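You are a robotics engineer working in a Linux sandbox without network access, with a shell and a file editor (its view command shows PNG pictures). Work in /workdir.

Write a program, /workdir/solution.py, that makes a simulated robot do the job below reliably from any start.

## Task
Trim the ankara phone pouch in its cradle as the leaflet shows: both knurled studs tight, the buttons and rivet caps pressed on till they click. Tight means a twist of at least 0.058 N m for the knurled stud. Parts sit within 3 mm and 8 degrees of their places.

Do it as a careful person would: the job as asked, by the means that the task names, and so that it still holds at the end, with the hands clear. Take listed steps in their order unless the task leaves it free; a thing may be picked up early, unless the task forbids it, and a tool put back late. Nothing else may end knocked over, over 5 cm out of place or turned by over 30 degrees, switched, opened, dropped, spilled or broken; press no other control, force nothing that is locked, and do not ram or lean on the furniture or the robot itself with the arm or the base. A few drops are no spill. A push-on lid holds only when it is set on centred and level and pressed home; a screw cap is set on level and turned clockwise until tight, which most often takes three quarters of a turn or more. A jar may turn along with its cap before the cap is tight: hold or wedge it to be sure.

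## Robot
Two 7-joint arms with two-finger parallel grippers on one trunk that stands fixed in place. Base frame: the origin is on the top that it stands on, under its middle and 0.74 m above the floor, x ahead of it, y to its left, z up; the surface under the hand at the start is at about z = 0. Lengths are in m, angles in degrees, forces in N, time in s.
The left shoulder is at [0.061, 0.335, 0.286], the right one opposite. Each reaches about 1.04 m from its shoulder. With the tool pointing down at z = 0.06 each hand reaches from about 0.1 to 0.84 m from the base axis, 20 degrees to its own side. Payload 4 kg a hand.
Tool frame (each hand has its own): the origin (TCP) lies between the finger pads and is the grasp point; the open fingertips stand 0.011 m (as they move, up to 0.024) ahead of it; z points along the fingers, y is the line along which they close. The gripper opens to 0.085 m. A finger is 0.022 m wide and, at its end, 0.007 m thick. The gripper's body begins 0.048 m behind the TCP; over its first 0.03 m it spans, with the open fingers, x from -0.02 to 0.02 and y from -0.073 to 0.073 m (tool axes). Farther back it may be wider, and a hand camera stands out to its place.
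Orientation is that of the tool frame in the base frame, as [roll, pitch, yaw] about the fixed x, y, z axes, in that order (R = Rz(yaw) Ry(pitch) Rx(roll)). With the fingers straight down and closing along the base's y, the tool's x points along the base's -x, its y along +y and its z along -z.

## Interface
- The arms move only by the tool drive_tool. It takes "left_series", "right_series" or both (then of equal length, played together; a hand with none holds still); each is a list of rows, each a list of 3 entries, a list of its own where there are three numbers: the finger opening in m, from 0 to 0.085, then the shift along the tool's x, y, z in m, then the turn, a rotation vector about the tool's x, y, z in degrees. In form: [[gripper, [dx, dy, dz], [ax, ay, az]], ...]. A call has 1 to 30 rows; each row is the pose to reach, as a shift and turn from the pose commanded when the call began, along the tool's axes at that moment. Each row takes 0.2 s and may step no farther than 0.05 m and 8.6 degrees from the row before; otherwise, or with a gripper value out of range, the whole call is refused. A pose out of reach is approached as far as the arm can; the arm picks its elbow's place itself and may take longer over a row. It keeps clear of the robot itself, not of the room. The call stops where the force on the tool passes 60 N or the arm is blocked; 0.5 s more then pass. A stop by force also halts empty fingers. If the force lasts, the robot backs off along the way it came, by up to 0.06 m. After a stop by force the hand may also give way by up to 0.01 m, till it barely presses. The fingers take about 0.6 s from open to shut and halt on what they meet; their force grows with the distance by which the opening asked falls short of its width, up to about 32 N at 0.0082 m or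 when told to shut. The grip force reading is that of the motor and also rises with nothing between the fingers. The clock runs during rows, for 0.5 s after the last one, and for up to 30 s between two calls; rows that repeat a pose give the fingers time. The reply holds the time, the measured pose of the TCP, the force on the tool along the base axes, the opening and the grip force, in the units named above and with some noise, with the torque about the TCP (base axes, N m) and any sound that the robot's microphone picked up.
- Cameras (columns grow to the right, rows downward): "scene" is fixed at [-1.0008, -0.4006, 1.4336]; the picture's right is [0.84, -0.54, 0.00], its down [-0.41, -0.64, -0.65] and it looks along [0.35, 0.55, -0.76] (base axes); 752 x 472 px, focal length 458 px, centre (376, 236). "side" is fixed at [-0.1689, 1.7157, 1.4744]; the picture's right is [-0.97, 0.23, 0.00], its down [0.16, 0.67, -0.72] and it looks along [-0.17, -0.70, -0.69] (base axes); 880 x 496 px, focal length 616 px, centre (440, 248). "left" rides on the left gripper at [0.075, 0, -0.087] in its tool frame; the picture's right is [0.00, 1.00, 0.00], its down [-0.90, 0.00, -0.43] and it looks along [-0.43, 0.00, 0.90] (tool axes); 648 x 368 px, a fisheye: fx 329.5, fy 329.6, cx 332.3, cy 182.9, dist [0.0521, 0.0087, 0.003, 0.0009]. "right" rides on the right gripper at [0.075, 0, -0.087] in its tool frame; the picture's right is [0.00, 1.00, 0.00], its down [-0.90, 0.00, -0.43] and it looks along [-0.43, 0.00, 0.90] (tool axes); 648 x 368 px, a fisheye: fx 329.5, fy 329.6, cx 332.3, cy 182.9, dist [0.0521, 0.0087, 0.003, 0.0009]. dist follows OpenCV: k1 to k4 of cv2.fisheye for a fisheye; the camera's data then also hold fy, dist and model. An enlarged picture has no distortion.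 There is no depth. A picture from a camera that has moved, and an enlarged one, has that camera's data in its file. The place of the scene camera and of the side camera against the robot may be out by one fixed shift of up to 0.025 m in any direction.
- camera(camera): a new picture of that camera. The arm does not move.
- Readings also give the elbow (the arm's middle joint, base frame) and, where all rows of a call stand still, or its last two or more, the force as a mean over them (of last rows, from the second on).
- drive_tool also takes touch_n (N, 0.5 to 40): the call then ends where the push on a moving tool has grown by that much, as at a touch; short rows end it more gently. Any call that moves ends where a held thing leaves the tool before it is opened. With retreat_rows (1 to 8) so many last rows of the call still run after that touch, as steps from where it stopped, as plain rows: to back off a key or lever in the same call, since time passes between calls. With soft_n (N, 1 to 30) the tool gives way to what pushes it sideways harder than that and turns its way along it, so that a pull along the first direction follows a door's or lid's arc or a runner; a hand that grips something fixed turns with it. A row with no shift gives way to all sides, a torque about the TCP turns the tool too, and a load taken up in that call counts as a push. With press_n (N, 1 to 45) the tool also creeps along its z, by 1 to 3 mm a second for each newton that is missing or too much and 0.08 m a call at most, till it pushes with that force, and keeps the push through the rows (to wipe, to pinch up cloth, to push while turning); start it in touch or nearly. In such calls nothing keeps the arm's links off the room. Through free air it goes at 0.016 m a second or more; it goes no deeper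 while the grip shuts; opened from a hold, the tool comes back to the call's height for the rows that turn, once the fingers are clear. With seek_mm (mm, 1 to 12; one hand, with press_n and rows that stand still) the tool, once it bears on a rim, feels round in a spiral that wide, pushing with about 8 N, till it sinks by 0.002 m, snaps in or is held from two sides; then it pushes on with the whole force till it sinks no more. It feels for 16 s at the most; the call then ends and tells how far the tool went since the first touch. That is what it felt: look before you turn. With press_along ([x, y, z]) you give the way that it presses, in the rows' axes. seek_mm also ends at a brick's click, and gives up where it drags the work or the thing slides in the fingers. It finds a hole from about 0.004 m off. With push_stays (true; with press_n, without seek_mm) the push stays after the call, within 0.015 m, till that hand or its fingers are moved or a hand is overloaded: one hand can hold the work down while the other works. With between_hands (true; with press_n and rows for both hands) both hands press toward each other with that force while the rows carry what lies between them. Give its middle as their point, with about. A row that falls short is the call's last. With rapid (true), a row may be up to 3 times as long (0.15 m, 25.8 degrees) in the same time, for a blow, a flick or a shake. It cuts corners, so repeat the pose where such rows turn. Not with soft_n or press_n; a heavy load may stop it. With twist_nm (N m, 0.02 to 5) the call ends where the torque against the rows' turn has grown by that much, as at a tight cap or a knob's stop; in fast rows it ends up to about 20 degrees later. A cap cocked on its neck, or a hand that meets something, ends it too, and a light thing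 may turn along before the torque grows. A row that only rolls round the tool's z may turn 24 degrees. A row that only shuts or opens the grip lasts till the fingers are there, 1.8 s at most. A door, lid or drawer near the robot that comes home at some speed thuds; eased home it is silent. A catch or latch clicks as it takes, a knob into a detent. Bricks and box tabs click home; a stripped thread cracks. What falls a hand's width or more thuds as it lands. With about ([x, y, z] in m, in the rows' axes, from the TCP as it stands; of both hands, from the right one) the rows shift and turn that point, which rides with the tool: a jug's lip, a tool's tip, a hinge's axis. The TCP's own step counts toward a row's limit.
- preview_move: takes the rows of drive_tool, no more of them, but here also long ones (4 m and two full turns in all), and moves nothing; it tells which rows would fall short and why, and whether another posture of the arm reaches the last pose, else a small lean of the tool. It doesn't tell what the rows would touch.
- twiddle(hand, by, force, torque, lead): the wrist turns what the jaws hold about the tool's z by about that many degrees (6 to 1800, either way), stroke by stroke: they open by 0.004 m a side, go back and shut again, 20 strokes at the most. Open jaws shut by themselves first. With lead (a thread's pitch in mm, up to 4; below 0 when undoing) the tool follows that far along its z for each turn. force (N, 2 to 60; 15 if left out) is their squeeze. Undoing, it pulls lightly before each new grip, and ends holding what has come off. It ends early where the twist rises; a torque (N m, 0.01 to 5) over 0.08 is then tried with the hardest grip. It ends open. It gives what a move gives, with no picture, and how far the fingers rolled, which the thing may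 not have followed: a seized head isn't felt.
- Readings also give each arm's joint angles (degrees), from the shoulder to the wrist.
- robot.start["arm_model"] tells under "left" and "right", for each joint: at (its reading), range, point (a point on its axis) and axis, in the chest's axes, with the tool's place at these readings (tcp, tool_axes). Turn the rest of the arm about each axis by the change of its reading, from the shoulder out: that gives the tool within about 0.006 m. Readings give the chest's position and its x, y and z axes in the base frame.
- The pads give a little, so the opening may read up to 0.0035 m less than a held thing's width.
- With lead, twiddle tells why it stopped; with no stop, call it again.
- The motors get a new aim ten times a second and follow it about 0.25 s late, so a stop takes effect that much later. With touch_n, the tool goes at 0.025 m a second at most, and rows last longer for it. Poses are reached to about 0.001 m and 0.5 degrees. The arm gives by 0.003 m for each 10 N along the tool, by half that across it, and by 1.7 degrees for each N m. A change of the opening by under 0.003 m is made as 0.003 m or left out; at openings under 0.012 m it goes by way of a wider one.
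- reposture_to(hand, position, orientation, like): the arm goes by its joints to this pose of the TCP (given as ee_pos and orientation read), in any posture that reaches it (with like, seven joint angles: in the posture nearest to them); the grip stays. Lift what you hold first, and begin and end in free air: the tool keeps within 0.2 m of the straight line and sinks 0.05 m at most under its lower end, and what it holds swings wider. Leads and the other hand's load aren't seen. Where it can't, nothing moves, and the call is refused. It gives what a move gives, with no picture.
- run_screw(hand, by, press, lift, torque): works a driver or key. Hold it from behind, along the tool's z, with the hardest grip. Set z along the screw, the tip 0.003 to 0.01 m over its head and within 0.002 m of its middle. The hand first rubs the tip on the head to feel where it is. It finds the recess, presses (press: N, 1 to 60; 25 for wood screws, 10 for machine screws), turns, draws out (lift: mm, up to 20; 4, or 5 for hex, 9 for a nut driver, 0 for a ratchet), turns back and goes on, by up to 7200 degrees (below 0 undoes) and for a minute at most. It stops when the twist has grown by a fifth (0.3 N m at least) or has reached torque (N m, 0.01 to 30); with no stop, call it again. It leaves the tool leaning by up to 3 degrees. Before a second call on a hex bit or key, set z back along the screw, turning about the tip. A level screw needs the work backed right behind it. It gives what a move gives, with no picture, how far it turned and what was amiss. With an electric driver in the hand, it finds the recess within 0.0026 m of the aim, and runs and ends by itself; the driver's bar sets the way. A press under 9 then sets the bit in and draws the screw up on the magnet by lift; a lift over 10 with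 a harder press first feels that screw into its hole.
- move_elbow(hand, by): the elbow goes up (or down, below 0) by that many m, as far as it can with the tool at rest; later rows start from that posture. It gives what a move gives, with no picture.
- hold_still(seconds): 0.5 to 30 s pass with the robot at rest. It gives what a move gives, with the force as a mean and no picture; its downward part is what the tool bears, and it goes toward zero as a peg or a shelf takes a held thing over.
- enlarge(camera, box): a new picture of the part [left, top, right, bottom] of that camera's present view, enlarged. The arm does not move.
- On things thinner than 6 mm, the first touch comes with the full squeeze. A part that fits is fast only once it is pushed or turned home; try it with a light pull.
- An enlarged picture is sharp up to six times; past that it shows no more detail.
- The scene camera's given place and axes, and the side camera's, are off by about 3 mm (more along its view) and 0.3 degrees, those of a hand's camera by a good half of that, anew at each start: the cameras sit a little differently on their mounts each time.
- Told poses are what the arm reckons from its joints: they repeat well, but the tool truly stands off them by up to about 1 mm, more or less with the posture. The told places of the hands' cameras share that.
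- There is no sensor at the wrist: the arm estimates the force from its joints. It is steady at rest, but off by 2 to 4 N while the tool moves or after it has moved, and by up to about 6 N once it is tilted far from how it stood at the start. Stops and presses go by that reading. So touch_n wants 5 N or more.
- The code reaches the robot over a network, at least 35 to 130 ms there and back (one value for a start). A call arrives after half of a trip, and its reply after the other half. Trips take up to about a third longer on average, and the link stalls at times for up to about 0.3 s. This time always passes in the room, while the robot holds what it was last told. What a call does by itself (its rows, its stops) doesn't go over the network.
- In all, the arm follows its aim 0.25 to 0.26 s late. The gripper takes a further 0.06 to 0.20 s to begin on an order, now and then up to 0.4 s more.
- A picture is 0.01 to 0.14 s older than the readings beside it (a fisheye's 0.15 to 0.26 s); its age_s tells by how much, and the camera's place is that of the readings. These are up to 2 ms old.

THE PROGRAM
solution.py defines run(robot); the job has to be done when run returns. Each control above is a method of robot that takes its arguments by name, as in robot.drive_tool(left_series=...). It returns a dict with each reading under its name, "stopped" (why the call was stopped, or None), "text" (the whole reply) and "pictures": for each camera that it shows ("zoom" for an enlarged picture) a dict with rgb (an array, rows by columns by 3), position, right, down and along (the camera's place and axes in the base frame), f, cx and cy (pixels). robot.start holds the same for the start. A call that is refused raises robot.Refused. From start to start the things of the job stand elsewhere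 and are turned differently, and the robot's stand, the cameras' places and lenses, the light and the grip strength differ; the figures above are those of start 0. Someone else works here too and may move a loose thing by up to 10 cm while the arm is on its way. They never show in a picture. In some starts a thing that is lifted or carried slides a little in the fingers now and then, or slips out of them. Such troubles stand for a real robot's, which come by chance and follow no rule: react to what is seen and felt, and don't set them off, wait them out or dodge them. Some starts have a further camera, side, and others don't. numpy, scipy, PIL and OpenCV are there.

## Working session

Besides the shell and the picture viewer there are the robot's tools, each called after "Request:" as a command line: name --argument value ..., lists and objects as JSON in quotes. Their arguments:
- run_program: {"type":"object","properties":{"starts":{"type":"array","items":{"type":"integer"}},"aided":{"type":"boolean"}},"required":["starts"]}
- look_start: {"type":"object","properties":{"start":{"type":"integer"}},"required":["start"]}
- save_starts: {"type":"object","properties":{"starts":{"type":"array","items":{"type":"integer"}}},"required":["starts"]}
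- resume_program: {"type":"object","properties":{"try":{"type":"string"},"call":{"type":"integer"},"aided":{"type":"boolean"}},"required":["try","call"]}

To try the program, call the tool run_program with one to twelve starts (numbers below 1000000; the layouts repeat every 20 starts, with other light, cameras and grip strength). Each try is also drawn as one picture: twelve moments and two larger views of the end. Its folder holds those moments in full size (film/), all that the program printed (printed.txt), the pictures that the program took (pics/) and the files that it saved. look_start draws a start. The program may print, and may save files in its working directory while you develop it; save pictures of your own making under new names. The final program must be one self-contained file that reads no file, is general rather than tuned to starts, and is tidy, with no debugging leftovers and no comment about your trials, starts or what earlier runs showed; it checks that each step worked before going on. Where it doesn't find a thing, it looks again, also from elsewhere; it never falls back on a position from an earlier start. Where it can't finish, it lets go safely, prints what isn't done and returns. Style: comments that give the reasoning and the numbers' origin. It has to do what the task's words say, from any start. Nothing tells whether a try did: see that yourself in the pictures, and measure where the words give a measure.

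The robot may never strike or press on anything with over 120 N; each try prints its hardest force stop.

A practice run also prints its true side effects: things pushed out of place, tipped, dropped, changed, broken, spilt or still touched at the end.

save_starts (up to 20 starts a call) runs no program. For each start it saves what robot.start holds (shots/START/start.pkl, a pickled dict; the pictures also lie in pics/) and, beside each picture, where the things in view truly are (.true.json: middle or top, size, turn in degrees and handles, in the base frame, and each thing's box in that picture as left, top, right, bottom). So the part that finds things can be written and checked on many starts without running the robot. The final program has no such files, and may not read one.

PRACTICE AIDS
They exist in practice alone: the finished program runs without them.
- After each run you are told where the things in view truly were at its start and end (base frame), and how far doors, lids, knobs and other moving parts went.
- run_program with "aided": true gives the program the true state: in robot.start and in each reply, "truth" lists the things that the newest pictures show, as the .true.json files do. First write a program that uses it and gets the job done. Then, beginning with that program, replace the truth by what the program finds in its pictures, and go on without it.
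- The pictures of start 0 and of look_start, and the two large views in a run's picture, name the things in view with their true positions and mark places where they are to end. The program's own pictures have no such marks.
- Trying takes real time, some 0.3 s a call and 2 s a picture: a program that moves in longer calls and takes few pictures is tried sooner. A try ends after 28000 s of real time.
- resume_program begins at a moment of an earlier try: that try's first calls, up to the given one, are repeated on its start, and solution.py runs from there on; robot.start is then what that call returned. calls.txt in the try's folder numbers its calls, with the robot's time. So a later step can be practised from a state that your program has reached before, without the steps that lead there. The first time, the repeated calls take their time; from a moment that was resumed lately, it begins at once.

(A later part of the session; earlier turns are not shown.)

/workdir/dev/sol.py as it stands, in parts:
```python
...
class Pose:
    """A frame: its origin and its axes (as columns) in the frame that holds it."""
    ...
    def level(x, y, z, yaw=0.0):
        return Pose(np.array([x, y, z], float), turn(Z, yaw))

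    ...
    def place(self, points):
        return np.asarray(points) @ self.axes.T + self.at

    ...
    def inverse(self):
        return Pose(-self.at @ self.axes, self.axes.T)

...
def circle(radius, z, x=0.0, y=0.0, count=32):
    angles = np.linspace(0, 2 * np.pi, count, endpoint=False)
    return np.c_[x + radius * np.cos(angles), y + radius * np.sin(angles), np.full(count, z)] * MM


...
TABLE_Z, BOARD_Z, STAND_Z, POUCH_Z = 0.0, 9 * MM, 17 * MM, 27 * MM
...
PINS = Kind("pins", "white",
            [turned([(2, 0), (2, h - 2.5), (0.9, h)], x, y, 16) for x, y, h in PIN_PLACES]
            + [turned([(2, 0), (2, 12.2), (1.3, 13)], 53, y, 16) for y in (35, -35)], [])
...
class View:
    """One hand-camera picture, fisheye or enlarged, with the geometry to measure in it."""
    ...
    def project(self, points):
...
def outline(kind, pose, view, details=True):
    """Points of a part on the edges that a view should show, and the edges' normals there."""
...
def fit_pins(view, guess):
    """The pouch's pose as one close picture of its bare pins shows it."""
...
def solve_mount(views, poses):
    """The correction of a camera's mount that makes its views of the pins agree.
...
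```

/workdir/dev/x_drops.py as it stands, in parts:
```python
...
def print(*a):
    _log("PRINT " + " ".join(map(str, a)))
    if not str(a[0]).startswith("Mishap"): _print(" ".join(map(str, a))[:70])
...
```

```bash
cd /workdir && cat dev/src/00_head.py dev/src/20_view.py; sed -n 1,150p dev/src/60_job.py
```

```text
"""Trim the ankara phone pouch as its leaflet shows.

The leaflet's order is: two strap loops, two knurled studs, the closing tab, the large
button, three covered buttons, the pocket band and two rivet caps.  Every part goes the
same way: it is found in survey pictures, measured from two sides close up, gripped,
measured again in the fingers over its pin, set down by touch, checked in a new picture,
and then screwed or pressed home.

Lengths are in m and angles in degrees.  Sizes of parts and fingers were measured in
enlarged hand-camera pictures; every place comes from the pictures of the present run.
"""
import copy
import itertools
import math
from dataclasses import dataclass, field, replace

import cv2
import numpy as np
from scipy.optimize import least_squares
from scipy.spatial import cKDTree
from scipy.spatial.transform import Rotation

MM = 0.001
X, Y, Z = np.eye(3)


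class Trouble(Exception):
    """A step did not work; the text says what was seen or felt."""


def turn(axis, degrees):
    return Rotation.from_rotvec(np.multiply(axis, degrees), degrees=True).as_matrix()


def wrap(degrees, period=360.0):
    return (degrees + period / 2) % period - period / 2


def ramp(value, low, high):
    return np.clip((value - low) / (high - low), 0.0, 1.0)


def norm(vector):
    return float(np.linalg.norm(vector))


@dataclass
class Pose:
    """A frame: its origin and its axes (as columns) in the frame that holds it."""
    at: np.ndarray
    axes: np.ndarray = field(default_factory=lambda: np.eye(3))

    @staticmethod
    def level(x, y, z, yaw=0.0):
        return Pose(np.array([x, y, z], float), turn(Z, yaw))

    @property
    def yaw(self):
        return math.degrees(math.atan2(self.axes[1, 0], self.axes[0, 0]))

    @property
    def tilt(self):
        return math.degrees(math.acos(np.clip(self.axes[2, 2], -1.0, 1.0)))

    def place(self, points):
        return np.asarray(points) @ self.axes.T + self.at

    def local(self, points):
        return (np.asarray(points) - self.at) @ self.axes

    def inverse(self):
        return Pose(-self.at @ self.axes, self.axes.T)

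    def shifted(self, by):
        return Pose(self.at + by, self.axes)

    def nudged(self, step):
        """Shifted by step[:3] and turned about its origin by the rotation vector step[3:]."""
        return Pose(self.at + step[:3], turn(step[3:], 1.0) @ self.axes)

    def __matmul__(self, inner):
        return Pose(self.place(inner.at), self.axes @ inner.axes)


# ---------------------------------------------------------------------------- pictures

class View:
    """One hand-camera picture, fisheye or enlarged, with the geometry to measure in it."""

    def __init__(self, picture, tool, mount):
        self.rgb, self.tool = picture["rgb"], tool
        self.f, self.centre = picture["f"], np.array([picture["cx"], picture["cy"]])
        self.dist = picture.get("dist")
        axes = np.array([picture[name] for name in ("right", "down", "along")], float).T
        self.told = tool.inverse() @ Pose(np.array(picture["position"], float), axes)
        self.remount(mount)
        self._cache = {}

    def remount(self, mount):
        """Corrects the camera's told place by a small motion in the tool's frame."""
        self.camera = self.tool @ mount @ self.told

    def project(self, points):
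        seen = self.camera.local(points)
        depth = np.maximum(seen[..., 2:], 1e-6)
        if self.dist is None:
            return self.centre + self.f * seen[..., :2] / depth
        off_axis = np.maximum(np.hypot(seen[..., :1], seen[..., 1:2]), 1e-9)
        angle = np.arctan2(off_axis, depth)
        bent = angle * np.polyval([*self.dist[::-1], 1.0], angle ** 2)
        return self.centre + self.f * bent * seen[..., :2] / off_axis

    def inside(self, pixels, margin=2):
        size = np.array(self.rgb.shape[1::-1])
        return np.all((pixels >= margin) & (pixels < size - margin), axis=-1)

    def scale(self, point):
        """Pixels per m at a point."""
        return self.f / norm(point - self.camera.at)

    def plan(self, points):
        """The picture resampled at a grid of points, and which of them it shows."""
        pixels = self.project(points).astype(np.float32)
        # Rays that pass the open fingertips on the far side are hidden, but for the gap.
        rays = self.tool.local(points) - self.told.at
        passing = self.told.at + rays * (0.1 / np.maximum(rays[..., 2:], 1e-6))
        clear = (passing[..., 0] > 0.014) | ((abs(passing[..., 1]) < 0.038) & (passing[..., 0] > -0.05))
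        shown = self.inside(pixels) & clear
        middle = tuple(n // 2 for n in points.shape[:2])
        shrink = norm(points[0, 1] - points[0, 0]) * self.scale(points[middle])
        smooth = cv2.GaussianBlur(self.rgb, (0, 0), 0.4 * shrink) if shrink > 1.5 else self.rgb
        return cv2.remap(smooth, pixels, None, cv2.INTER_LINEAR), shown

    def showing(self, rgb):
        """The same view with another picture."""
        view = copy.copy(self)
        view.rgb, view._cache = rgb, {}
        return view

    def cover(self, kind, pose):
        """A mask of the pixels that a thing covers, with a rim of 1.5 mm."""
        mask = np.zeros(self.rgb.shape[:2], np.uint8)
        pixels = np.clip(self.project(pose.place(kind.cloud)), -9999, 9999)
        hull = cv2.convexHull(pixels.astype(np.int32))
        cv2.fillConvexPoly(mask, hull, 1)
        return cv2.polylines(mask, [hull], True, 1, math.ceil(3 * MM * self.scale(pose.at)))

    def painted(self, mask):
        """The same view with the masked pixels in a dark teal, which no part has."""
        return self.showing(np.where(mask[..., None], np.uint8([40, 55, 52]), self.rgb))

    def patches(self, colour, point):
        """The same view, light where it has a colour and dark elsewhere."""
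        shrink = 1 / (self.scale(point) * 0.4 * MM)
        small = cv2.resize(self.rgb, None, fx=shrink, fy=shrink, interpolation=cv2.INTER_AREA)
        likeness = colour_map(small, colour, 0.4 * MM).astype(np.float32)
        if colour == "navy":
            # Its white dots and seams, under 2.8 mm wide, belong to it.
            likeness = cv2.morphologyEx(likeness, cv2.MORPH_CLOSE,
                                        cv2.getStructuringElement(cv2.MORPH_ELLIPSE, (7, 7)))
        likeness = cv2.resize(likeness, self.rgb.shape[1::-1])
        return self.showing(np.dstack([100 + 150 * likeness] * 3).astype(np.uint8))

    def filtered(self, blur):
        """After a blur of so many pixels: the colour gradient's products (xx, xy, yy), and the
        lightness.  The logarithm makes what is in the hand's shadow count as in the sun."""
        blur = round(max(blur, 1.0) * 4) / 4
        if blur not in self._cache:
            image = cv2.GaussianBlur(np.log(self.rgb.astype(np.float32) + 25.0), (0, 0), blur)
            gx, gy = (cv2.Sobel(image, cv2.CV_32F, *d, scale=blur / 8) for d in ((1, 0), (0, 1)))
            self._cache[blur] = (np.dstack([g.sum(-1) for g in (gx * gx, gx * gy, gy * gy)]),
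                                 image.mean(-1))
        return self._cache[blur]


def wide(views):
    """The fisheye pictures among views, without the enlarged ones."""
    return [view for view in views if view.dist is not None]


def sample(image, pixels):
    """Values of an image at a two-dimensional array of pixel places."""
    return cv2.remap(image, pixels.astype(np.float32), None, cv2.INTER_LINEAR)


def grid(frame, half_x, half_y, step):
    """Points on a frame's x-y plane; columns run along x and rows along y."""
    xs, ys = (np.arange(-round(h / step), round(h / step) + 1) * step for h in (half_x, half_y))
    gx, gy = np.meshgrid(xs, ys)
    return frame.place(np.stack([gx, gy, 0 * gx], -1))


# --------------------------------------------------------------------------------- job

class Job:
    CARRY_Z = 0.09     # of the TCP: a held part then clears a stud on its post by 15 mm
    TRIES = 12         # for each step

    def __init__(self, robot):
        self.robot = robot
        self.right, self.left = Hand(robot, "right"), Hand(robot, "left")
        self.hands = self.right, self.left
        self.pouch = self.leaflet = None
        self.loose = {}        # kind -> likely poses of loose parts, best first
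        self.stands = []       # blocks for the emptied stands, in the pouch's frame
        self.done = []         # places whose part is on and fastened
        self.failures = []     # (hand, stance) at which a grip or a placing went wrong
        self.attempt = 0       # at the present step; later ones look from elsewhere
        self.heard = 0         # clicks before the present step
        self.astray = False    # its part looked to be on its pin, but did not feel so

    # ---- getting about

    def route(self, start, goal):
        """Waypoints to a goal, over the parts.  The camera stands out 0.1 m, so the wrist turns
        only in a lane between the robot's trunk and the leaflet, and nearly upright."""
        if start.near(goal, 0.075, 10):
            top = max(start.at[2], goal.at[2])
            return [start.raised(top), goal.raised(top), goal]
        far = self.leaflet.foot.at[0] - 0.135 if self.leaflet else 0.38
        ends = [s.raised(max(s.at[2], self.CARRY_Z)) for s in (start, goal)]
        lane = [Stance(np.array([np.clip(s.at[0], 0.22, far), *s.at[1:]]), s.yaw,
                       float(np.clip(s.lean, -22, 22))) for s in ends]
        return [ends[0], *lane, ends[1], goal]

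    def travel(self, hand, goal, step=0.04, rest=2):
        self.clear_way_for(hand)
        hand.move(*self.route(hand.stance, goal), step=step, rest=rest)

    def park(self, hand):
        """Takes a hand up and out to its own side."""
        goal = Stance(np.array([0.35, -0.3 if hand is self.right else 0.62, 0.3]), hand.easy_yaw + 40)
        try:
            if not hand.stance.near(goal, 0.02, 10):
                hand.move(*self.route(hand.stance, goal))
        except Trouble:
            # Going by the joints may dip by 0.05 m, so it has to begin well over the parts.
            if hand.tool.at[2] < self.CARRY_Z + 0.05:
                hand.move(hand.stance.raised(self.CARRY_Z + 0.07))
            hand.unwind(goal)
        if hand.contorted:
            hand.unwind(goal)

    def clear_way_for(self, hand):
        self.park(self.left if hand is self.right else self.right)

    def in_reach(self, hand, *stances):
        """Whether a hand can travel to these stances in turn, once the other has made way."""
        if not all(hand.comfortable(stance) for stance in stances):
            return False
        self.clear_way_for(hand)
        legs = zip((hand.stance, *stances), stances)
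        return hand.reaches([point for leg in legs for point in self.route(*leg)])

    def vantage(self, hand, point, yaws, distance, sidestep=0.0):
        """A stance in reach, as upright as may be, from which a hand sees a point, and one
        beside it."""
        for lean, yaw, side in itertools.product((0, 10, -10, 20, -20), yaws, {sidestep, -sidestep}):
            stance = facing(point, yaw, lean, distance)
            pair = stance.shifted(side * stance.pose.axes[:, 1]), stance
            if (all(clearance(s, hand.OPEN, [], self.leaflet) > 0.015 for s in pair)
                    and self.in_reach(hand, *pair)):
                return pair
        return None

    # ---- looking round

    def overview(self, hand, x, y, leans):
        """Wide pictures from 0.3 m up, steep and slanting, each also enlarged in two halves."""
        views = []
        at = np.array([x, y, 0.3]) + [(0, 0, 0), (-0.04, 0.05, 0), (0.02, -0.05, 0)][self.attempt % 3]
        for lean in leans:
            stance = Stance(at, 0.0 if hand is self.right else -15.0, lean)
            if self.in_reach(hand, stance):
                hand.gap = hand.OPEN
                self.travel(hand, stance)
                views += [hand.picture(), hand.enlarge([40, 0, 340, 230]),
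                          hand.enlarge([324, 0, 624, 230])]
        return views

    def find_pouch(self):
        """Finds the pouch in wide pictures, and gives them."""
        views = []
        for y in (0.08, -0.15, 0.2):
            views += self.overview(self.right, 0.33, y, (22, -8))
            pose = spot_pouch(wide(views))
            if pose:
                self.pouch = self.pouch or Pouch(pose)
                # A navy part that lies against the pouch misleads the wide pictures, so its print
                # counts for more: first where it was, and then anywhere near.
                for reach in (8 * MM, 0.25):
                    if any(self.pouch.locate(view, reach) for view in views):
                        break
                    self.pouch.pose = pose
                return views
        raise Trouble("the pouch is not to be seen")

    def plain(self, views, kind):
        """Views without what is known to look like a kind of part: the print, mounted parts."""
        if kind.colour == "navy":
            views = [self.pouch.without_print(view) for view in views]
        for place in self.done:
            if place.kind.colour == kind.colour or (kind, place.kind) == (CAP, WHITE):
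                views = [v.painted(v.cover(place.kind, place.on(self.pouch.pose))) for v in views]
        return views

    def survey(self):
        """Looks over the table within reach and lists where the parts still wanted seem to be."""
        views = self.find_pouch()
        x, y = self.pouch.pose.at[:2]
        views += self.overview(self.right, x + 0.03, y - 0.31, (-8, 22))
        views += self.overview(self.left, x + 0.06, max(y + 0.33, 0.5), (22, 0))
        self.leaflet = self.leaflet or Leaflet(wide(views), self.pouch.pose)
        # Large parts come first and claim their ground: a corner of the band looks like a strap.
        claimed, plain, self.loose = [], {}, {}
        for kind in sorted(filter(self.wanted, KINDS), key=lambda kind: -kind.size.prod()):
            if kind.colour not in plain:
                plain[kind.colour] = self.plain(views, kind)
            # A level of 11 mm cuts a stud on the table or on the board; the rest lie higher.
            level = Pose.level(x + 0.06, y - 0.06, 11 * MM if kind is STUD else 21 * MM)
            points = grid(level, 0.3, 0.48, 3 * MM if kind.flat else 1.5 * MM)
            poses = [pose for _, pose in candidates(plain[kind.colour], kind, points, 14)
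                     if self.is_free(kind, pose.at, claimed)]
            if kind is CAP:
                # The sharp shadow of a bare stand glitters like chrome, so what is by one comes last.
                poses.sort(key=lambda pose: any(stand.gap_to(self.pouch.pose.local(pose.at)) < 12 * MM
                                                for stand in self.stands))
            # Of two like parts the one nearer the pouch goes first, for it may be in the way.
            likely = sorted(poses[:self.wanted(kind)], key=lambda p: norm(p.at - self.pouch.pose.at))
            self.loose[kind] = likely + poses[len(likely):5 + self.attempt]
            claimed += [(kind, pose) for pose in likely]

    def wanted(self, kind):
        return sum(place.kind is kind and place not in self.done for place in LEAFLET_STEPS)

    def is_free(self, kind, point, claimed):
        """Rules out the leaflet's own pictures, and parts of this colour that are known."""
        x, y, _ = self.leaflet.foot.local(point)
        return not (x > -4 * MM and abs(y) < 0.225 + 0.3 * x) and not any(
            other.colour == kind.colour and block_of(other, pose).gap_to(point) < 4 * MM
```

```bash
cd /workdir && sed -n 1,75p runs/037_start137/calls.txt | tr '\n' ';'; echo; ls runs/037_start137/pics | grep png | head -60 | tr '\n' ' '; echo; cat dev/pins.py | head -40; cat dev/base.py | head -60; cat dev/build.sh
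```

```text
1 4.8 s drive_tool;2 4.8 s preview_move;3 6.6 s drive_tool;4 6.6 s camera;5 6.7 s enlarge;6 6.8 s enlarge;7 6.8 s preview_move;8 8.8 s drive_tool;9 8.8 s camera;10 8.9 s enlarge;11 9.0 s enlarge;12 9.3 s preview_move;13 11.4 s drive_tool;14 11.5 s camera;15 11.5 s enlarge;16 11.6 s enlarge;17 11.7 s preview_move;18 13.6 s drive_tool;19 13.7 s camera;20 13.8 s enlarge;21 13.8 s enlarge;22 17.2 s drive_tool;23 17.2 s preview_move;24 21.6 s drive_tool;25 21.6 s camera;26 21.7 s enlarge;27 21.8 s enlarge;28 21.8 s preview_move;29 23.6 s drive_tool;30 23.6 s camera;31 23.7 s enlarge;32 23.8 s enlarge;33 33.2 s preview_move;34 36.7 s drive_tool;35 36.8 s enlarge;36 37.0 s preview_move;37 41.0 s drive_tool;38 41.0 s enlarge;39 41.2 s preview_move;40 45.2 s drive_tool;41 45.2 s enlarge;42 50.8 s drive_tool;43 50.8 s preview_move;44 55.0 s drive_tool;45 55.0 s enlarge;46 55.3 s preview_move;47 59.2 s drive_tool;48 59.3 s enlarge;49 59.5 s preview_move;50 63.4 s drive_tool;51 63.5 s enlarge;52 63.7 s preview_move;53 70.0 s drive_tool;54 70.1 s enlarge;55 70.3 s preview_move;56 74.3 s drive_tool;57 74.3 s enlarge;58 74.5 s preview_move;59 78.5 s drive_tool;60 78.6 s enlarge;61 82.2 s drive_tool;62 82.3 s preview_move;63 86.0 s drive_tool;64 86.1 s camera;65 86.1 s enlarge;66 86.2 s enlarge;67 86.3 s preview_move;68 88.2 s drive_tool;69 88.3 s camera;70 88.3 s enlarge;71 88.4 s enlarge;72 95.5 s preview_move;73 97.6 s drive_tool;74 97.7 s camera;75 97.8 s enlarge;
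000_left.png 000_right.png 000_scene.png 000_side.png 005_right.png 006_zoom.png 007_zoom.png 010_right.png 011_zoom.png 012_zoom.png 015_right.png 016_zoom.png 017_zoom.png 021_right.png 022_zoom.png 023_zoom.png 028_left.png 029_zoom.png 030_zoom.png 034_left.png 035_zoom.png 036_zoom.png 040_zoom.png 044_zoom.png 047_zoom.png 052_zoom.png 056_zoom.png 059_zoom.png 063_zoom.png 066_zoom.png 070_zoom.png 075_right.png 076_zoom.png 077_zoom.png 080_right.png 081_zoom.png 082_zoom.png 086_right.png 087_zoom.png 088_zoom.png 091_right.png 092_zoom.png 093_zoom.png 098_left.png 099_zoom.png 100_zoom.png 104_left.png 105_zoom.png 106_zoom.png 110_zoom.png 114_zoom.png 117_zoom.png 122_zoom.png 126_zoom.png 129_zoom.png 133_zoom.png 136_zoom.png 140_zoom.png 144_right.png 145_zoom.png 
import sys
sys.path.insert(0,'dev')
import io,contextlib
with contextlib.redirect_stdout(io.StringIO()):
    from ba import *
from scipy.optimize import minimize
x=np.load('dev/x003.npy')
V=[load(n) for n in [5,7,9,12,14,16,19,21,23,43,45]]
Z=0.0271
P=[(-58,34,10),(-58,-34,10),(-9,30,6),(-9,0,6),(-9,-30,6),(31,35,6),(31,-35,6),(53,35,13),(53,-35,13),(38,0,10),(76,0,6)]
for v in V:
    im=v['rgb'].astype(np.float32); v['g']=cv2.GaussianBlur(im[...,1],(0,0),0.7)
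ang=np.linspace(0,2*np.pi,32,endpoint=False);ring=np.c_[np.cos(ang),np.sin(ang),0*ang]
def hull(v,c,h,post):
    c=np.array([c[0],c[1],Z])
    prof=[(0.002,0),(0.002,h-0.0008),(0.0012,h)] if post else [(0.002,0),(0.002,h-0.0025),(0.0009,h)]
    uv=proj(v,np.concatenate([c+ring*r+[0,0,z] for r,z in prof]),x).astype(np.float32)
    H=cv2.convexHull(uv)[:,0]
    d=np.roll(H,-1,0)-H;l=np.linalg.norm(d,axis=1);s=np.r_[0,np.cumsum(l)]
    t=np.linspace(0,s[-1],80,endpoint=False);i=np.searchsorted(s,t,'right')-1
    return H[i]+d[i]*((t-s[i])/l[i])[:,None], np.c_[d[i,1],-d[i,0]]/l[i,None]
def samp(g,p): return cv2.remap(g,p[None,:,0].astype(np.float32),p[None,:,1].astype(np.float32),cv2.INTER_LINEAR)[0]
def score(t,post,k):
    s=0
    for v in V:
        p,n=hull(v,t[:2]/1000,t[2]/1000,post)
        if p.min()<5 or p.max()>640: continue
        s+=np.mean(np.sqrt(np.clip(samp(v['g'],p-k*n)-samp(v['g'],p+k*n),0,80)))
    return -s
out=[]
for u,w,h in P:
    t=np.array([302+w+.0,150-u,h]);post=h>12
    for k in (4,2,1):
        t=minimize(score,t,args=(post,k),method='Nelder-Mead',options=dict(initial_simplex=np.vstack([t,t+np.eye(3)*k*0.4]),xatol=0.01,fatol=0.001)).x
    print('u %.2f v %.2f h %.2f'%(150-t[1],t[0]-302,t[2]));out.append((t,post))
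ims=[]
for v in [V[2],V[9]]:
    im=v['rgb'].copy()
    for t,post in out:
        p,n=hull(v,t[:2]/1000,t[2]/1000,post)
import math, json, pickle
import numpy as np
import cv2
from scipy.spatial.transform import Rotation as Rot

def R_of(rpy):
    return Rot.from_euler('xyz', rpy, degrees=True).as_matrix()
DOWN = R_of([180, 0, 180])
def Rz(a): return Rot.from_euler('z', a, degrees=True).as_matrix()
def Ry(a): return Rot.from_euler('y', a, degrees=True).as_matrix()
def Rx(a): return Rot.from_euler('x', a, degrees=True).as_matrix()

class Arm:
    def __init__(s, robot, side):
        s.robot, s.side = robot, side
        st = robot.start
        s.p = np.array(st[side+'_ee_pos']); s.R = R_of(st[side+'_orientation']); s.g = min(0.085, st[side+'_finger_gap'])
        s.last = st
    def rows(s, p, R, g, step=0.04, astep=8.0, n=None):
        d = s.R.T @ (p - s.p)
        rv = Rot.from_matrix(s.R.T @ R).as_rotvec(degrees=True)
        if n is None: n = max(1, math.ceil(np.linalg.norm(d)/step), math.ceil(np.linalg.norm(rv)/astep))
        return [[g, list(map(float, d*k/n)), list(map(float, rv*k/n))] for k in range(1, n+1)]
    def go(s, p, R=None, g=None, step=0.04, hold=0, **kw):
        p = np.array(p, float); R = s.R if R is None else R; g = s.g if g is None else g
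        rows = s.rows(p, R, g, step)
        while len(rows) + hold > 30:
            k = 24/len(rows)
            s.go(s.p + (p-s.p)*k, s.R @ Rot.from_rotvec(Rot.from_matrix(s.R.T@R).as_rotvec()*k).as_matrix(), g, step)
            rows = s.rows(p, R, g, step)
        rows += [rows[-1]]*hold
        r = s.robot.drive_tool(**{s.side+'_series': rows}, **kw)
        s.p, s.R, s.g, s.last = p, R, g, r
        return r
    def show(s, r=None):
        r = r or s.last
        k = s.side
        print(r['t'], r[k+'_ee_pos'], r[k+'_orientation'], 'F', r[k+'_wrist_force'], 'M', r[k+'_moment'], 'gap', r[k+'_finger_gap'], r[k+'_grasp_force'], 'q', r[k+'_joint angles'], r['stopped'])
#!/bin/bash
# usage: dev/build.sh [extra.py]  -> solution.py (extra is appended, for experiments)
cd /workdir && cat dev/src/*.py $1 > solution.py && cat dev/src/*.py > dev/sol.py
```

```bash
cd /workdir && sed -n 150,215p dev/src/60_job.py; sed -n 540,600p dev/src/60_job.py; grep -n "PINS" dev/src/*; grep -n "def fit_outline" -A48 dev/src/25_find.py;  grep -n "def slide_outline" -A28 dev/src/25_find.py; cat dev/t_pouch.py | head -30; cat runs/037_start137/pics/040_zoom.json; ls runs/037_start137/pics | head -12
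```

```text
            other.colour == kind.colour and block_of(other, pose).gap_to(point) < 4 * MM
            for other, pose in claimed)

    def calibrate(self, hand):
        """Corrects a hand camera's mount on the bare pins, and learns the pouch's print."""
        views, poses = [], []
        hand.gap = hand.OPEN
        middle = self.pouch.pose.place([9 * MM, 0, 0])
        for distance in (0.12, 0.14):
            for yaw in (0, -90, -180) if hand is self.right else (-90, -180, -270):
                stances = self.vantage(hand, middle, [yaw, yaw - 30, yaw + 30], distance)
                if stances:
                    self.travel(hand, stances[0], rest=4)
                    view = hand.look(middle, 0.09)
                    share, pose = fit_pins(view, self.pouch.pose)
                    if share > SEEN:
                        views.append(view)
                        poses.append(pose)
            if len(views) >= 3:
                mount, pose, misfit = solve_mount(views, poses)
                if misfit < 0.5 * MM:
                    hand.mount, self.pouch.pose = mount, pose
                    for view in views:
                        self.pouch.learn(view, fit_outline([view], PINS, pose, SLIDE + RISE + SPIN)[1])
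                    return
        raise Trouble(f"the {hand.side} camera does not make out the pins")

    def relocate(self, hand, point):
        """Finds the pouch anew round a point, in the frame of this hand as it stands."""
        if not (self.pouch.locate(hand.look(point, 0.06))
                or self.pouch.locate(hand.look((point + self.pouch.pose.at) / 2, 0.09), 20 * MM)):
            raise Trouble("the pouch's print is not recognised")

    def inspect(self, kind, point):
        """Measures a part in two close pictures 60 mm apart; gives None if it is not there."""
        yaws = np.roll([0, 45, -45, 90, -90, 135, -135], -3 * self.attempt)
        on_pouch = block_of(CLOTH, self.pouch.pose).gap_to(point) < 0
        # A navy part is told from the pouch by the print, which takes a 70 mm radius to recognise.
        radius = max(0.022 + 0.55 * kind.size.max(), 0.07 * (on_pouch and kind.colour == "navy"))
        for hand in sorted(self.hands, key=lambda hand: abs(norm(point - hand.shoulder) - 0.45)):
            stances = self.vantage(hand, point, hand.easy_yaw + yaws, 0.09, 0.06)
            if stances:
                hand.gap, views = hand.OPEN, []
                for stance in stances:
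                    self.travel(hand, stance, rest=3)
                    views.append(hand.look(point, radius))
                if on_pouch:
                    self.pouch.locate(hand.look(point, 0.07))
                return measure(views, self.plain(views, kind), kind, point, self.solids())
        return None

    def find(self, kind):
        """The pose of a loose part.  One that has fallen may lie in odd light or half hidden, so
        the best doubtful fit is taken once a new survey has shown nothing surer."""
        found = []
        while self.loose.get(kind) and not (found and found[-1][0] > 0):
            guess = self.loose[kind].pop(0)
            sure, pose = self.inspect(kind, guess.at) or (None, None)
            if pose:
                self.loose[kind] = [other for other in self.loose[kind]
                                    if norm((other.at - pose.at)[:2]) > 0.012]
                # The ends of bright metal are hard to tell apart, but not if it was laid there.
                if on_side(kind, pose) and pose.axes[:, 2] @ guess.axes[:, 2] < -0.7:
                    pose = centred(kind, pose.axes @ turn(Y, 180), pose.place(kind.middle))
                # Where the fingers have failed more than once, the part may never have been.
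                found.append((sure - 0.1 * max(0, self.failures_at(pose, 0.02) - 1), pose))
                planner.gap = hand.load.width + 2 * MARGIN
                for _, stance in planner.free_spots(hand, hand.stance.lean)[:20]:
                    if self.in_reach(hand, stance):
                        self.lay_down(hand, stance)
                        break
            if hand.load or hand.tool.at[2] < self.CARRY_Z:
                hand.let_go()
            self.park(hand)

    def prepare(self):
        if not self.attempt:
            self.survey()
        for hand in (self.left, self.right):
            self.calibrate(hand)

    def fit(self, place):
        """One step of the leaflet."""
        kind = place.kind
        # After a mishap the part may well sit on its pins: it was let go, or slipped, over them.
        hand = self.attempt and self.over_seat(place, self.right)
        if not (hand and self.sits(hand, place)):
            if self.attempt:
                self.loose[kind].insert(0, Pose(place.on(self.pouch.pose).place(kind.middle)))
            carrier = self.bring(place)
            hand = self.over_seat(place, carrier if carrier and kind is not STUD else self.right)
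            if carrier and not self.sits(hand, place):
                raise Trouble(f"the {kind.name} is not on its pin")
        if kind is BAND:
            self.study_band(hand, place)
        elif not kind.flat and not self.clicked():
            self.fasten(hand, place)
        self.done.append(place)

    def persist(self, step, *arguments):
        """Does a step; after a mishap it takes stock of the table and tries again."""
        self.heard, self.failures, self.astray = self.right.clicks + self.left.clicks, [], False
        for self.attempt in range(self.TRIES):
            try:
                if self.attempt:
                    self.free_hands()
                    self.survey()
                return step(*arguments)
            except (Trouble, self.robot.Refused) as trouble:
                print(f"Mishap: {trouble}")
        raise Trouble("the step keeps failing")

    def trim(self):
        self.persist(self.prepare)
        for place in LEAFLET_STEPS:
            self.persist(self.fit, place)


def run(robot):
    job = Job(robot)
    for step in (job.trim, job.free_hands):
        try:
            step()
        except (Trouble, robot.Refused) as trouble:
            print(f"Giving up: {trouble}")
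    missing = [place.kind.name for place in LEAFLET_STEPS if place not in job.done]
    print("Not done: " + ", ".join(missing) if missing else "The pouch is trimmed.")
dev/src/10_parts.py:86:PINS = Kind("pins", "white",
dev/src/30_pouch.py:24:    tries = [slide_outline([view], PINS, guess @ Pose.level(0, 0, 0, yaw), 8 * MM, 0.6 * MM)
dev/src/30_pouch.py:27:    tries = [slide_outline([view], PINS, pose.nudged(np.array([0, 0, rise, 0, 0, yaw])), 2 * MM)
dev/src/30_pouch.py:29:    pose = fit_outline([view], PINS, max(tries, key=lambda t: t[0])[1], SLIDE + RISE + SPIN)[1]
dev/src/30_pouch.py:30:    return fit_outline([view], PINS, pose, FREE)
dev/src/30_pouch.py:39:    marks = PINS.cloud[::12]
dev/src/60_job.py:173:                        self.pouch.learn(view, fit_outline([view], PINS, pose, SLIDE + RISE + SPIN)[1])
168:def fit_outline(views, kind, pose, free, coarse=1):
169-    """Draws an outline onto the edges within about coarse mm; gives the share of it that then
170-    lies on one, and its pose."""
171-    unit = np.diag([MM, MM, MM, 1.0, 1.0, 1.0])[free]
172-    size, blur = coarse * MM, min(coarse, 5) * 0.1 * MM
173-    for reach in (0.9, 0.7, 0.5, 0.5):
174-        slopes, offsets = [], []
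175-        for view in views:
176-            points, normals, offset, _ = edge_offsets(view, kind, pose, reach * size, blur)
177-            here = view.project(pose.place(points))
178-            slopes.append(np.array([np.sum((view.project(pose.nudged(u).place(points)) - here)
179-                                           * normals, 1) for u in unit]).T / view.scale(pose.at))
180-            offsets.append(offset)
181-        slopes, offsets = np.concatenate(slopes) / size, np.concatenate(offsets) / size
182-        step = np.zeros(len(free))
183-        for _ in range(8):
184-            weighted = slopes.T / (1 + ((offsets - slopes @ step) / 0.15) ** 2)
185-            step = np.linalg.solve(weighted @ slopes + 0.01 * np.eye(len(free)), weighted @ offsets)
186-        pose = pose.nudged(step @ unit)
187-    shares = [np.sum(abs(offset) < 0.3 * size) / count for *_, offset, count
188-              in (edge_offsets(view, kind, pose, 0.6 * size, blur) for view in views)]
189-    return float(min(shares)), pose
190-
191-
192-def lies_at(view, kind, pose):
193-    """Whether a view shows a part at a pose, within the play that it has on its pins."""
194-    if not kind.flat:
195-        share, fitted = fit_outline([view], kind, slide_outline([view], kind, pose, 3 * MM)[1], SLIDE)
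196-        # A part has 0.55 or more of its outline on edges, and the print round a bare pin under 0.5.
197-        return share > 0.5 and norm(fitted.at - pose.at) < 2.7 * MM
198-    shifts = grid(pose, 1.6 * MM, 1.6 * MM, 0.2 * MM).reshape(-1, 3)
199-    moved = view.project(shifts) - view.project(pose.at)
200-    spin = math.degrees(1.5 * MM / (kind.size.max() - 0.022))
201-    poses = [pose @ Pose.level(0, 0, rise * MM, yaw)
202-             for rise in (-1, 0, 1) for yaw in np.linspace(-spin, spin, 9)]
203-    # The weakest of the four seams has a contrast of 0.15 or more; off a pin it has 0.06 at most.
204-    return max(stitching(view, kind, pose, 1.0, moved).min(0).max() for pose in poses) > 0.1
205-
206-
207-def centred(kind, axes, middle):
208-    return Pose(middle - axes @ kind.middle, axes)
209-
210-
211-def underside(kind, pose):
212-    return float(pose.place(kind.cloud)[:, 2].min())
213-
214-
215-def along_sight(view, point, z):
216-    """The point at height z on a view's line of sight to a point."""
130:def slide_outline(views, kind, pose, reach, step=0.35 * MM):
131-    """Tries the outline at level shifts of up to reach; gives the best score and pose."""
132-    shifts = grid(Pose(np.zeros(3)), reach, reach, step).reshape(-1, 3)
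133-    total = 0.0
134-    for view in views:
135-        points, normals = outline(kind, pose, view)
136-        pixels = view.project(pose.place(points))
137-        moved = view.project(pose.at + shifts) - view.project(pose.at)
138-        blur = 0.7 * step * view.scale(pose.at)
139-        across, along = edge_strength(view, blur, pixels[:, None] + moved, normals)
140-        total = total + np.mean(across / (across + 2 * along + 0.03), axis=0)
141-        if kind.flat:
142-            total = total + stitching(view, kind, pose, blur, moved).mean(0)
143-    return float(total.max()) / len(views), pose.shifted(shifts[total.argmax()])
144-
145-
146-def edge_offsets(view, kind, pose, reach, blur):
147-    """For each outline point, how far off along its normal the nearest clear edge lies (m)."""
148-    points, normals = outline(kind, pose, view)
149-    scale = view.scale(pose.at)
150-    offsets = np.linspace(-reach, reach, 33)
151-    pixels = view.project(pose.place(points))
152-    across, along = edge_strength(view, blur * scale,
153-                                  pixels[:, None] + normals[:, None] * offsets[:, None] * scale,
154-                                  normals)
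155-    inner = across[:, 1:-1]
156-    peaks = (inner >= across[:, :-2]) & (inner > across[:, 2:]) & (inner > 2 * along[:, 1:-1])
157-    merit = peaks * (inner > 0.015) * inner * np.exp(-(offsets[1:-1] / reach) ** 2)
158-    clear = (merit.max(1) > 0) & view.inside(pixels, 5)
import sys,json,glob,pickle,time;sys.path.insert(0,'dev')
import ds
from sol import *
np.set_printoptions(precision=2)
M={}
for k in ds.STARTS:
    L=ds.load(k);T=ds.truth(L);t0=time.time()
    P=[t for t in T if 'phone' in t['name']][0]
    g=spot_pouch([ds.view(L[9]),ds.view(L[6])])
    print(k,'spot',(g.at-P['centre'])[:2]*1000,round(g.yaw,1),P['yaw'])
    for side,tag in (('right','pouch2'),('left','pouch')):
        V=[ds.view(l) for l in L if l['tag']==tag and l['side']==side]
        F=[fit_pins(v,g) for v in V]
        mount,pp,err=solve_mount(V,[f[1] for f in F]); M[k,side]=mount
        out=''
        if side=='right':
            po=Pouch(pp)
            for v in V:
                q=fit_outline([v],PINS,slide_outline([v],PINS,pp,0.002)[1],SLIDE+RISE+SPIN)[1]; po.learn(v,q)
        for v in V[:3]:
            po.pose=pp; ok=po.locate(v); out+=f' {po.agree if ok else 0}:{(po.pose.at-pp.at)*1000}'
        print('  ',side,np.array([f[0] for f in F]),mount.at*1000,Rotation.from_matrix(mount.axes).as_rotvec(degrees=True),(pp.at-P['centre'])[:2]*1000,round(pp.yaw,2),'e%.2f'%(err*1000),out,round(time.time()-t0))
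pickle.dump({k:(m.at,m.axes) for k,m in M.items()},open('dev/mounts.pkl','wb'))
{"position": [0.2995, 0.2923, 0.2332], "right": [1.0, -0.0016, 0.0045], "down": [-0.0033, -0.9012, 0.4333], "along": [0.0033, -0.4333, -0.9012], "f": 752.7, "cx": 327.3, "cy": 322.4, "age_s": 0.188}000_left.json
000_left.png
000_right.json
000_right.png
000_scene.json
000_scene.png
000_side.json
000_side.png
005_right.json
005_right.png
006_zoom.json
006_zoom.png
```

```bash
cd /workdir && python3 -c "
from PIL import Image
ns=['040','044','047','052','056','059','063','066','070']
ims=[Image.open(f'runs/037_start137/pics/{n}_zoom.png').convert('RGB') for n in ns]
print([i.size for i in ims])
W=Image.new('RGB',(1500,1200))
for k,i in enumerate(ims):
    i.thumbnail((500,400)); W.paste(i,(k%3*500,k//3*400))
W.save('view/p137.png')"
```

```text
[(648, 648), (648, 648), (648, 648), (648, 648), (648, 648), (648, 648), (648, 648), (648, 648), (648, 648)]
```

View /workdir/view/p137.png

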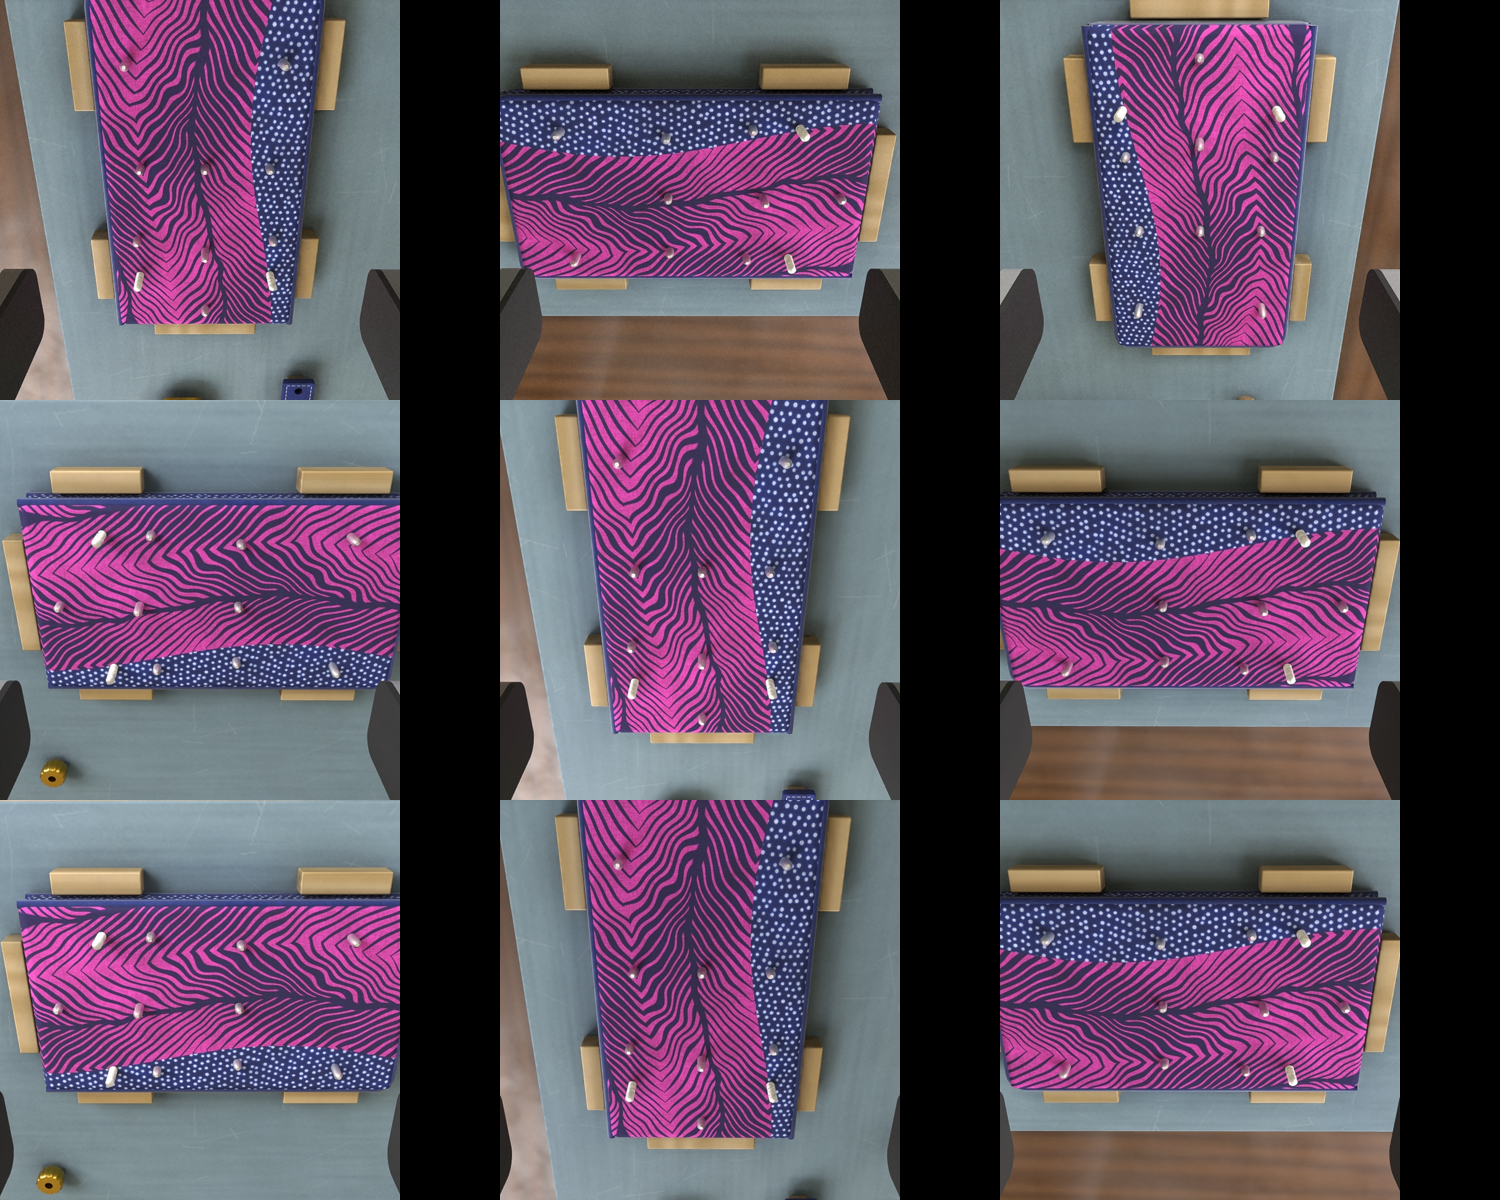

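```bash
cd /workdir && grep -n "SEEN" dev/src/* | head; sed -n 84,92p dev/src/10_parts.py; cat > dev/t_137.py <<'E'
import sys,json,time;sys.path.insert(0,'dev')
from sol import *
from PIL import Image
np.set_printoptions(precision=2,suppress=True)
D='runs/037_start137/pics/'
CAM=Pose(np.array([0.075,0,-0.087]),np.array([[0,1,0],[-0.9012,0,-0.4333],[-0.4333,0,0.9012]]).T)
def load(n):
    p=json.load(open(D+f'{n:03d}_zoom.json'));p['rgb']=np.array(Image.open(D+f'{n:03d}_zoom.png').convert('RGB'))
    cam=Pose(np.array(p['position']),np.array([p[k] for k in('right','down','along')]).T)
    return View(p,cam@CAM.inverse(),Pose(np.zeros(3)))
if __name__=='__main__':
  g=Pose.level(0.302,0.2,POUCH_Z,-90)
  for ns in ((40,44,47),(52,56,59,63,66,70),(110,114,117),(122,126,129,133,136,140)):
    t=time.time();V=[load(n) for n in ns];F=[fit_pins(v,g) for v in V]
    for n,(s,p) in zip(ns,F): print(n,round(s,3),p.at*1000,round(p.yaw,2),round(p.tilt,2))
    m,pp,e=solve_mount(V,[f[1] for f in F]);print('  all: misfit',e*1000,m.at*1000,pp.at*1000,pp.yaw,time.time()-t)
E
cat dev/src/*.py > dev/sol.py; python3 dev/t_137.py
```

```text
dev/src/25_find.py:165:SEEN = 0.4                         # an outline with this share on edges is the part's
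dev/src/60_job.py:165:                    if share > SEEN:
dev/src/60_job.py:233:        return pose if share > 0.7 * SEEN else None
PIN_PLACES = [(-58, 34, 9.7), (-58, -34, 9.7), (-9, 31, 6.2), (-9, 0, 6.2), (-9, -31, 6.2),
              (31, 35, 6.2), (31, -35, 6.2), (38, 0, 10.2), (76, 0, 6.2)]
PINS = Kind("pins", "white",
            [turned([(2, 0), (2, h - 2.5), (0.9, h)], x, y, 16) for x, y, h in PIN_PLACES]
            + [turned([(2, 0), (2, 12.2), (1.3, 13)], 53, y, 16) for y in (35, -35)], [])


@dataclass(eq=False)
class Place:
40 0.669 [301.55 199.95  25.08] -89.92 0.44
44 0.665 [300.64 200.1   24.84] -89.89 0.29
47 0.72 [301.08 200.98  25.04] -89.89 0.19
  all: misfit 0.07065164433908844 [ 0.78 -0.22 -2.06] [301.29 200.44  27.  ] -89.89739872847512 0.607764482498169
52 0.236 [304.75 199.64  28.19] -90.79 0.84
56 0.232 [300.55 198.44  28.59] -89.22 0.49
59 0.249 [301.74 198.47  30.  ] -90.68 0.38
63 0.242 [303.8  198.51  27.41] -90.67 0.62
66 0.226 [300.58 198.3   28.44] -89.21 0.71
70 0.278 [301.58 198.9   29.38] -90.09 1.41
  all: misfit 0.8382252649614762 [1.57 0.29 2.07] [301.86 199.07  27.  ] -89.8282465422814 1.0223965644836426
110 0.673 [301.17 199.74  25.08] -89.87 0.46
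114 0.648 [300.65 200.23  24.66] -89.88 0.37
117 0.756 [300.82 200.89  24.74] -89.91 0.23
  all: misfit 0.10800604916661925 [ 0.74 -0.12 -2.27] [301.06 200.3   27.  ] -89.9079973757824 0.49782657623291016
122 0.261 [304.27 199.65  29.12] -90.53 0.07
126 0.215 [301.12 198.66  29.23] -89.08 0.69
129 0.242 [300.95 197.73  27.28] -91.37 0.69
133 0.255 [304.06 198.74  27.23] -90.38 1.35
136 0.276 [304.02 199.27  29.81] -90.85 0.88
140 0.251 [301.32 198.86  29.33] -90.66 0.43
  all: misfit 0.8832722735747724 [1.42 0.16 2.  ] [302.46 199.02  27.  ] -90.43663191187454 0.9922769069671631
```

```bash
cd /workdir && cat runs/037_start137/pics/052_zoom.json; echo; cat runs/037_start137/pics/000_right.json; echo; cat runs/037_start137/pics/000_left.json; echo; cat runs/037_start136/pics/000_right.json; echo; cat > dev/t_137b.py <<'E'
import sys;sys.path.insert(0,'dev')
from t_137 import *
g=Pose.level(0.3012,0.2004,POUCH_Z,-89.9)
ims=[]
for n in (44,52,56,59):
    v=load(n);im=cv2.resize(v.rgb,None,fx=1.2,fy=1.2)
    pts,_=outline(PINS,g,v)
    for p in v.project(g.place(pts))*1.2: cv2.circle(im,tuple(int(round(x)) for x in p),0,(0,255,0),-1)
    ims.append(im)
    print(n,v.f,v.camera.at)
Image.fromarray(np.vstack([np.hstack(ims[:2]),np.hstack(ims[2:])])).save('view/p137.png')
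E
python3 dev/t_137b.py
```

```text
{"position": [0.2029, 0.191, 0.2349], "right": [-0.0008, 1.0, -0.0024], "down": [0.9028, 0.0017, 0.43], "along": [0.43, -0.0018, -0.9028], "f": 755.8, "cx": 321.9, "cy": 326.2, "age_s": 0.22}
{"position": [0.297, 0.056, 0.408], "right": [-0.0019, 1.0, 0.0038], "down": [0.9025, 0.0002, 0.4307], "along": [0.4307, 0.0042, -0.9025], "f": 329.5, "cx": 332.3, "cy": 182.9, "fy": 329.6, "dist": [0.0521, 0.0087, 0.003, 0.0009], "model": "fisheye", "age_s": 0.229}
{"position": [0.3822, 0.5968, 0.3504], "right": [-0.0029, 1.0, 0.0008], "down": [0.9018, 0.0022, 0.432], "along": [0.432, 0.002, -0.9019], "f": 329.5, "cx": 332.3, "cy": 182.9, "fy": 329.6, "dist": [0.0521, 0.0087, 0.003, 0.0009], "model": "fisheye", "age_s": 0.189}
{"position": [0.2966, 0.053, 0.3826], "right": [-0.0023, 1.0, -0.0002], "down": [0.9025, 0.0021, 0.4306], "along": [0.4306, 0.0007, -0.9025], "f": 329.5, "cx": 332.3, "cy": 182.9, "fy": 329.6, "dist": [0.0521, 0.0087, 0.003, 0.0009], "model": "fisheye", "age_s": 0.208}
44 755.8 [0.4  0.19 0.23]
52 755.8 [0.2  0.19 0.23]
56 751.9 [0.3  0.29 0.23]
59 755.8 [0.4  0.19 0.23]
```

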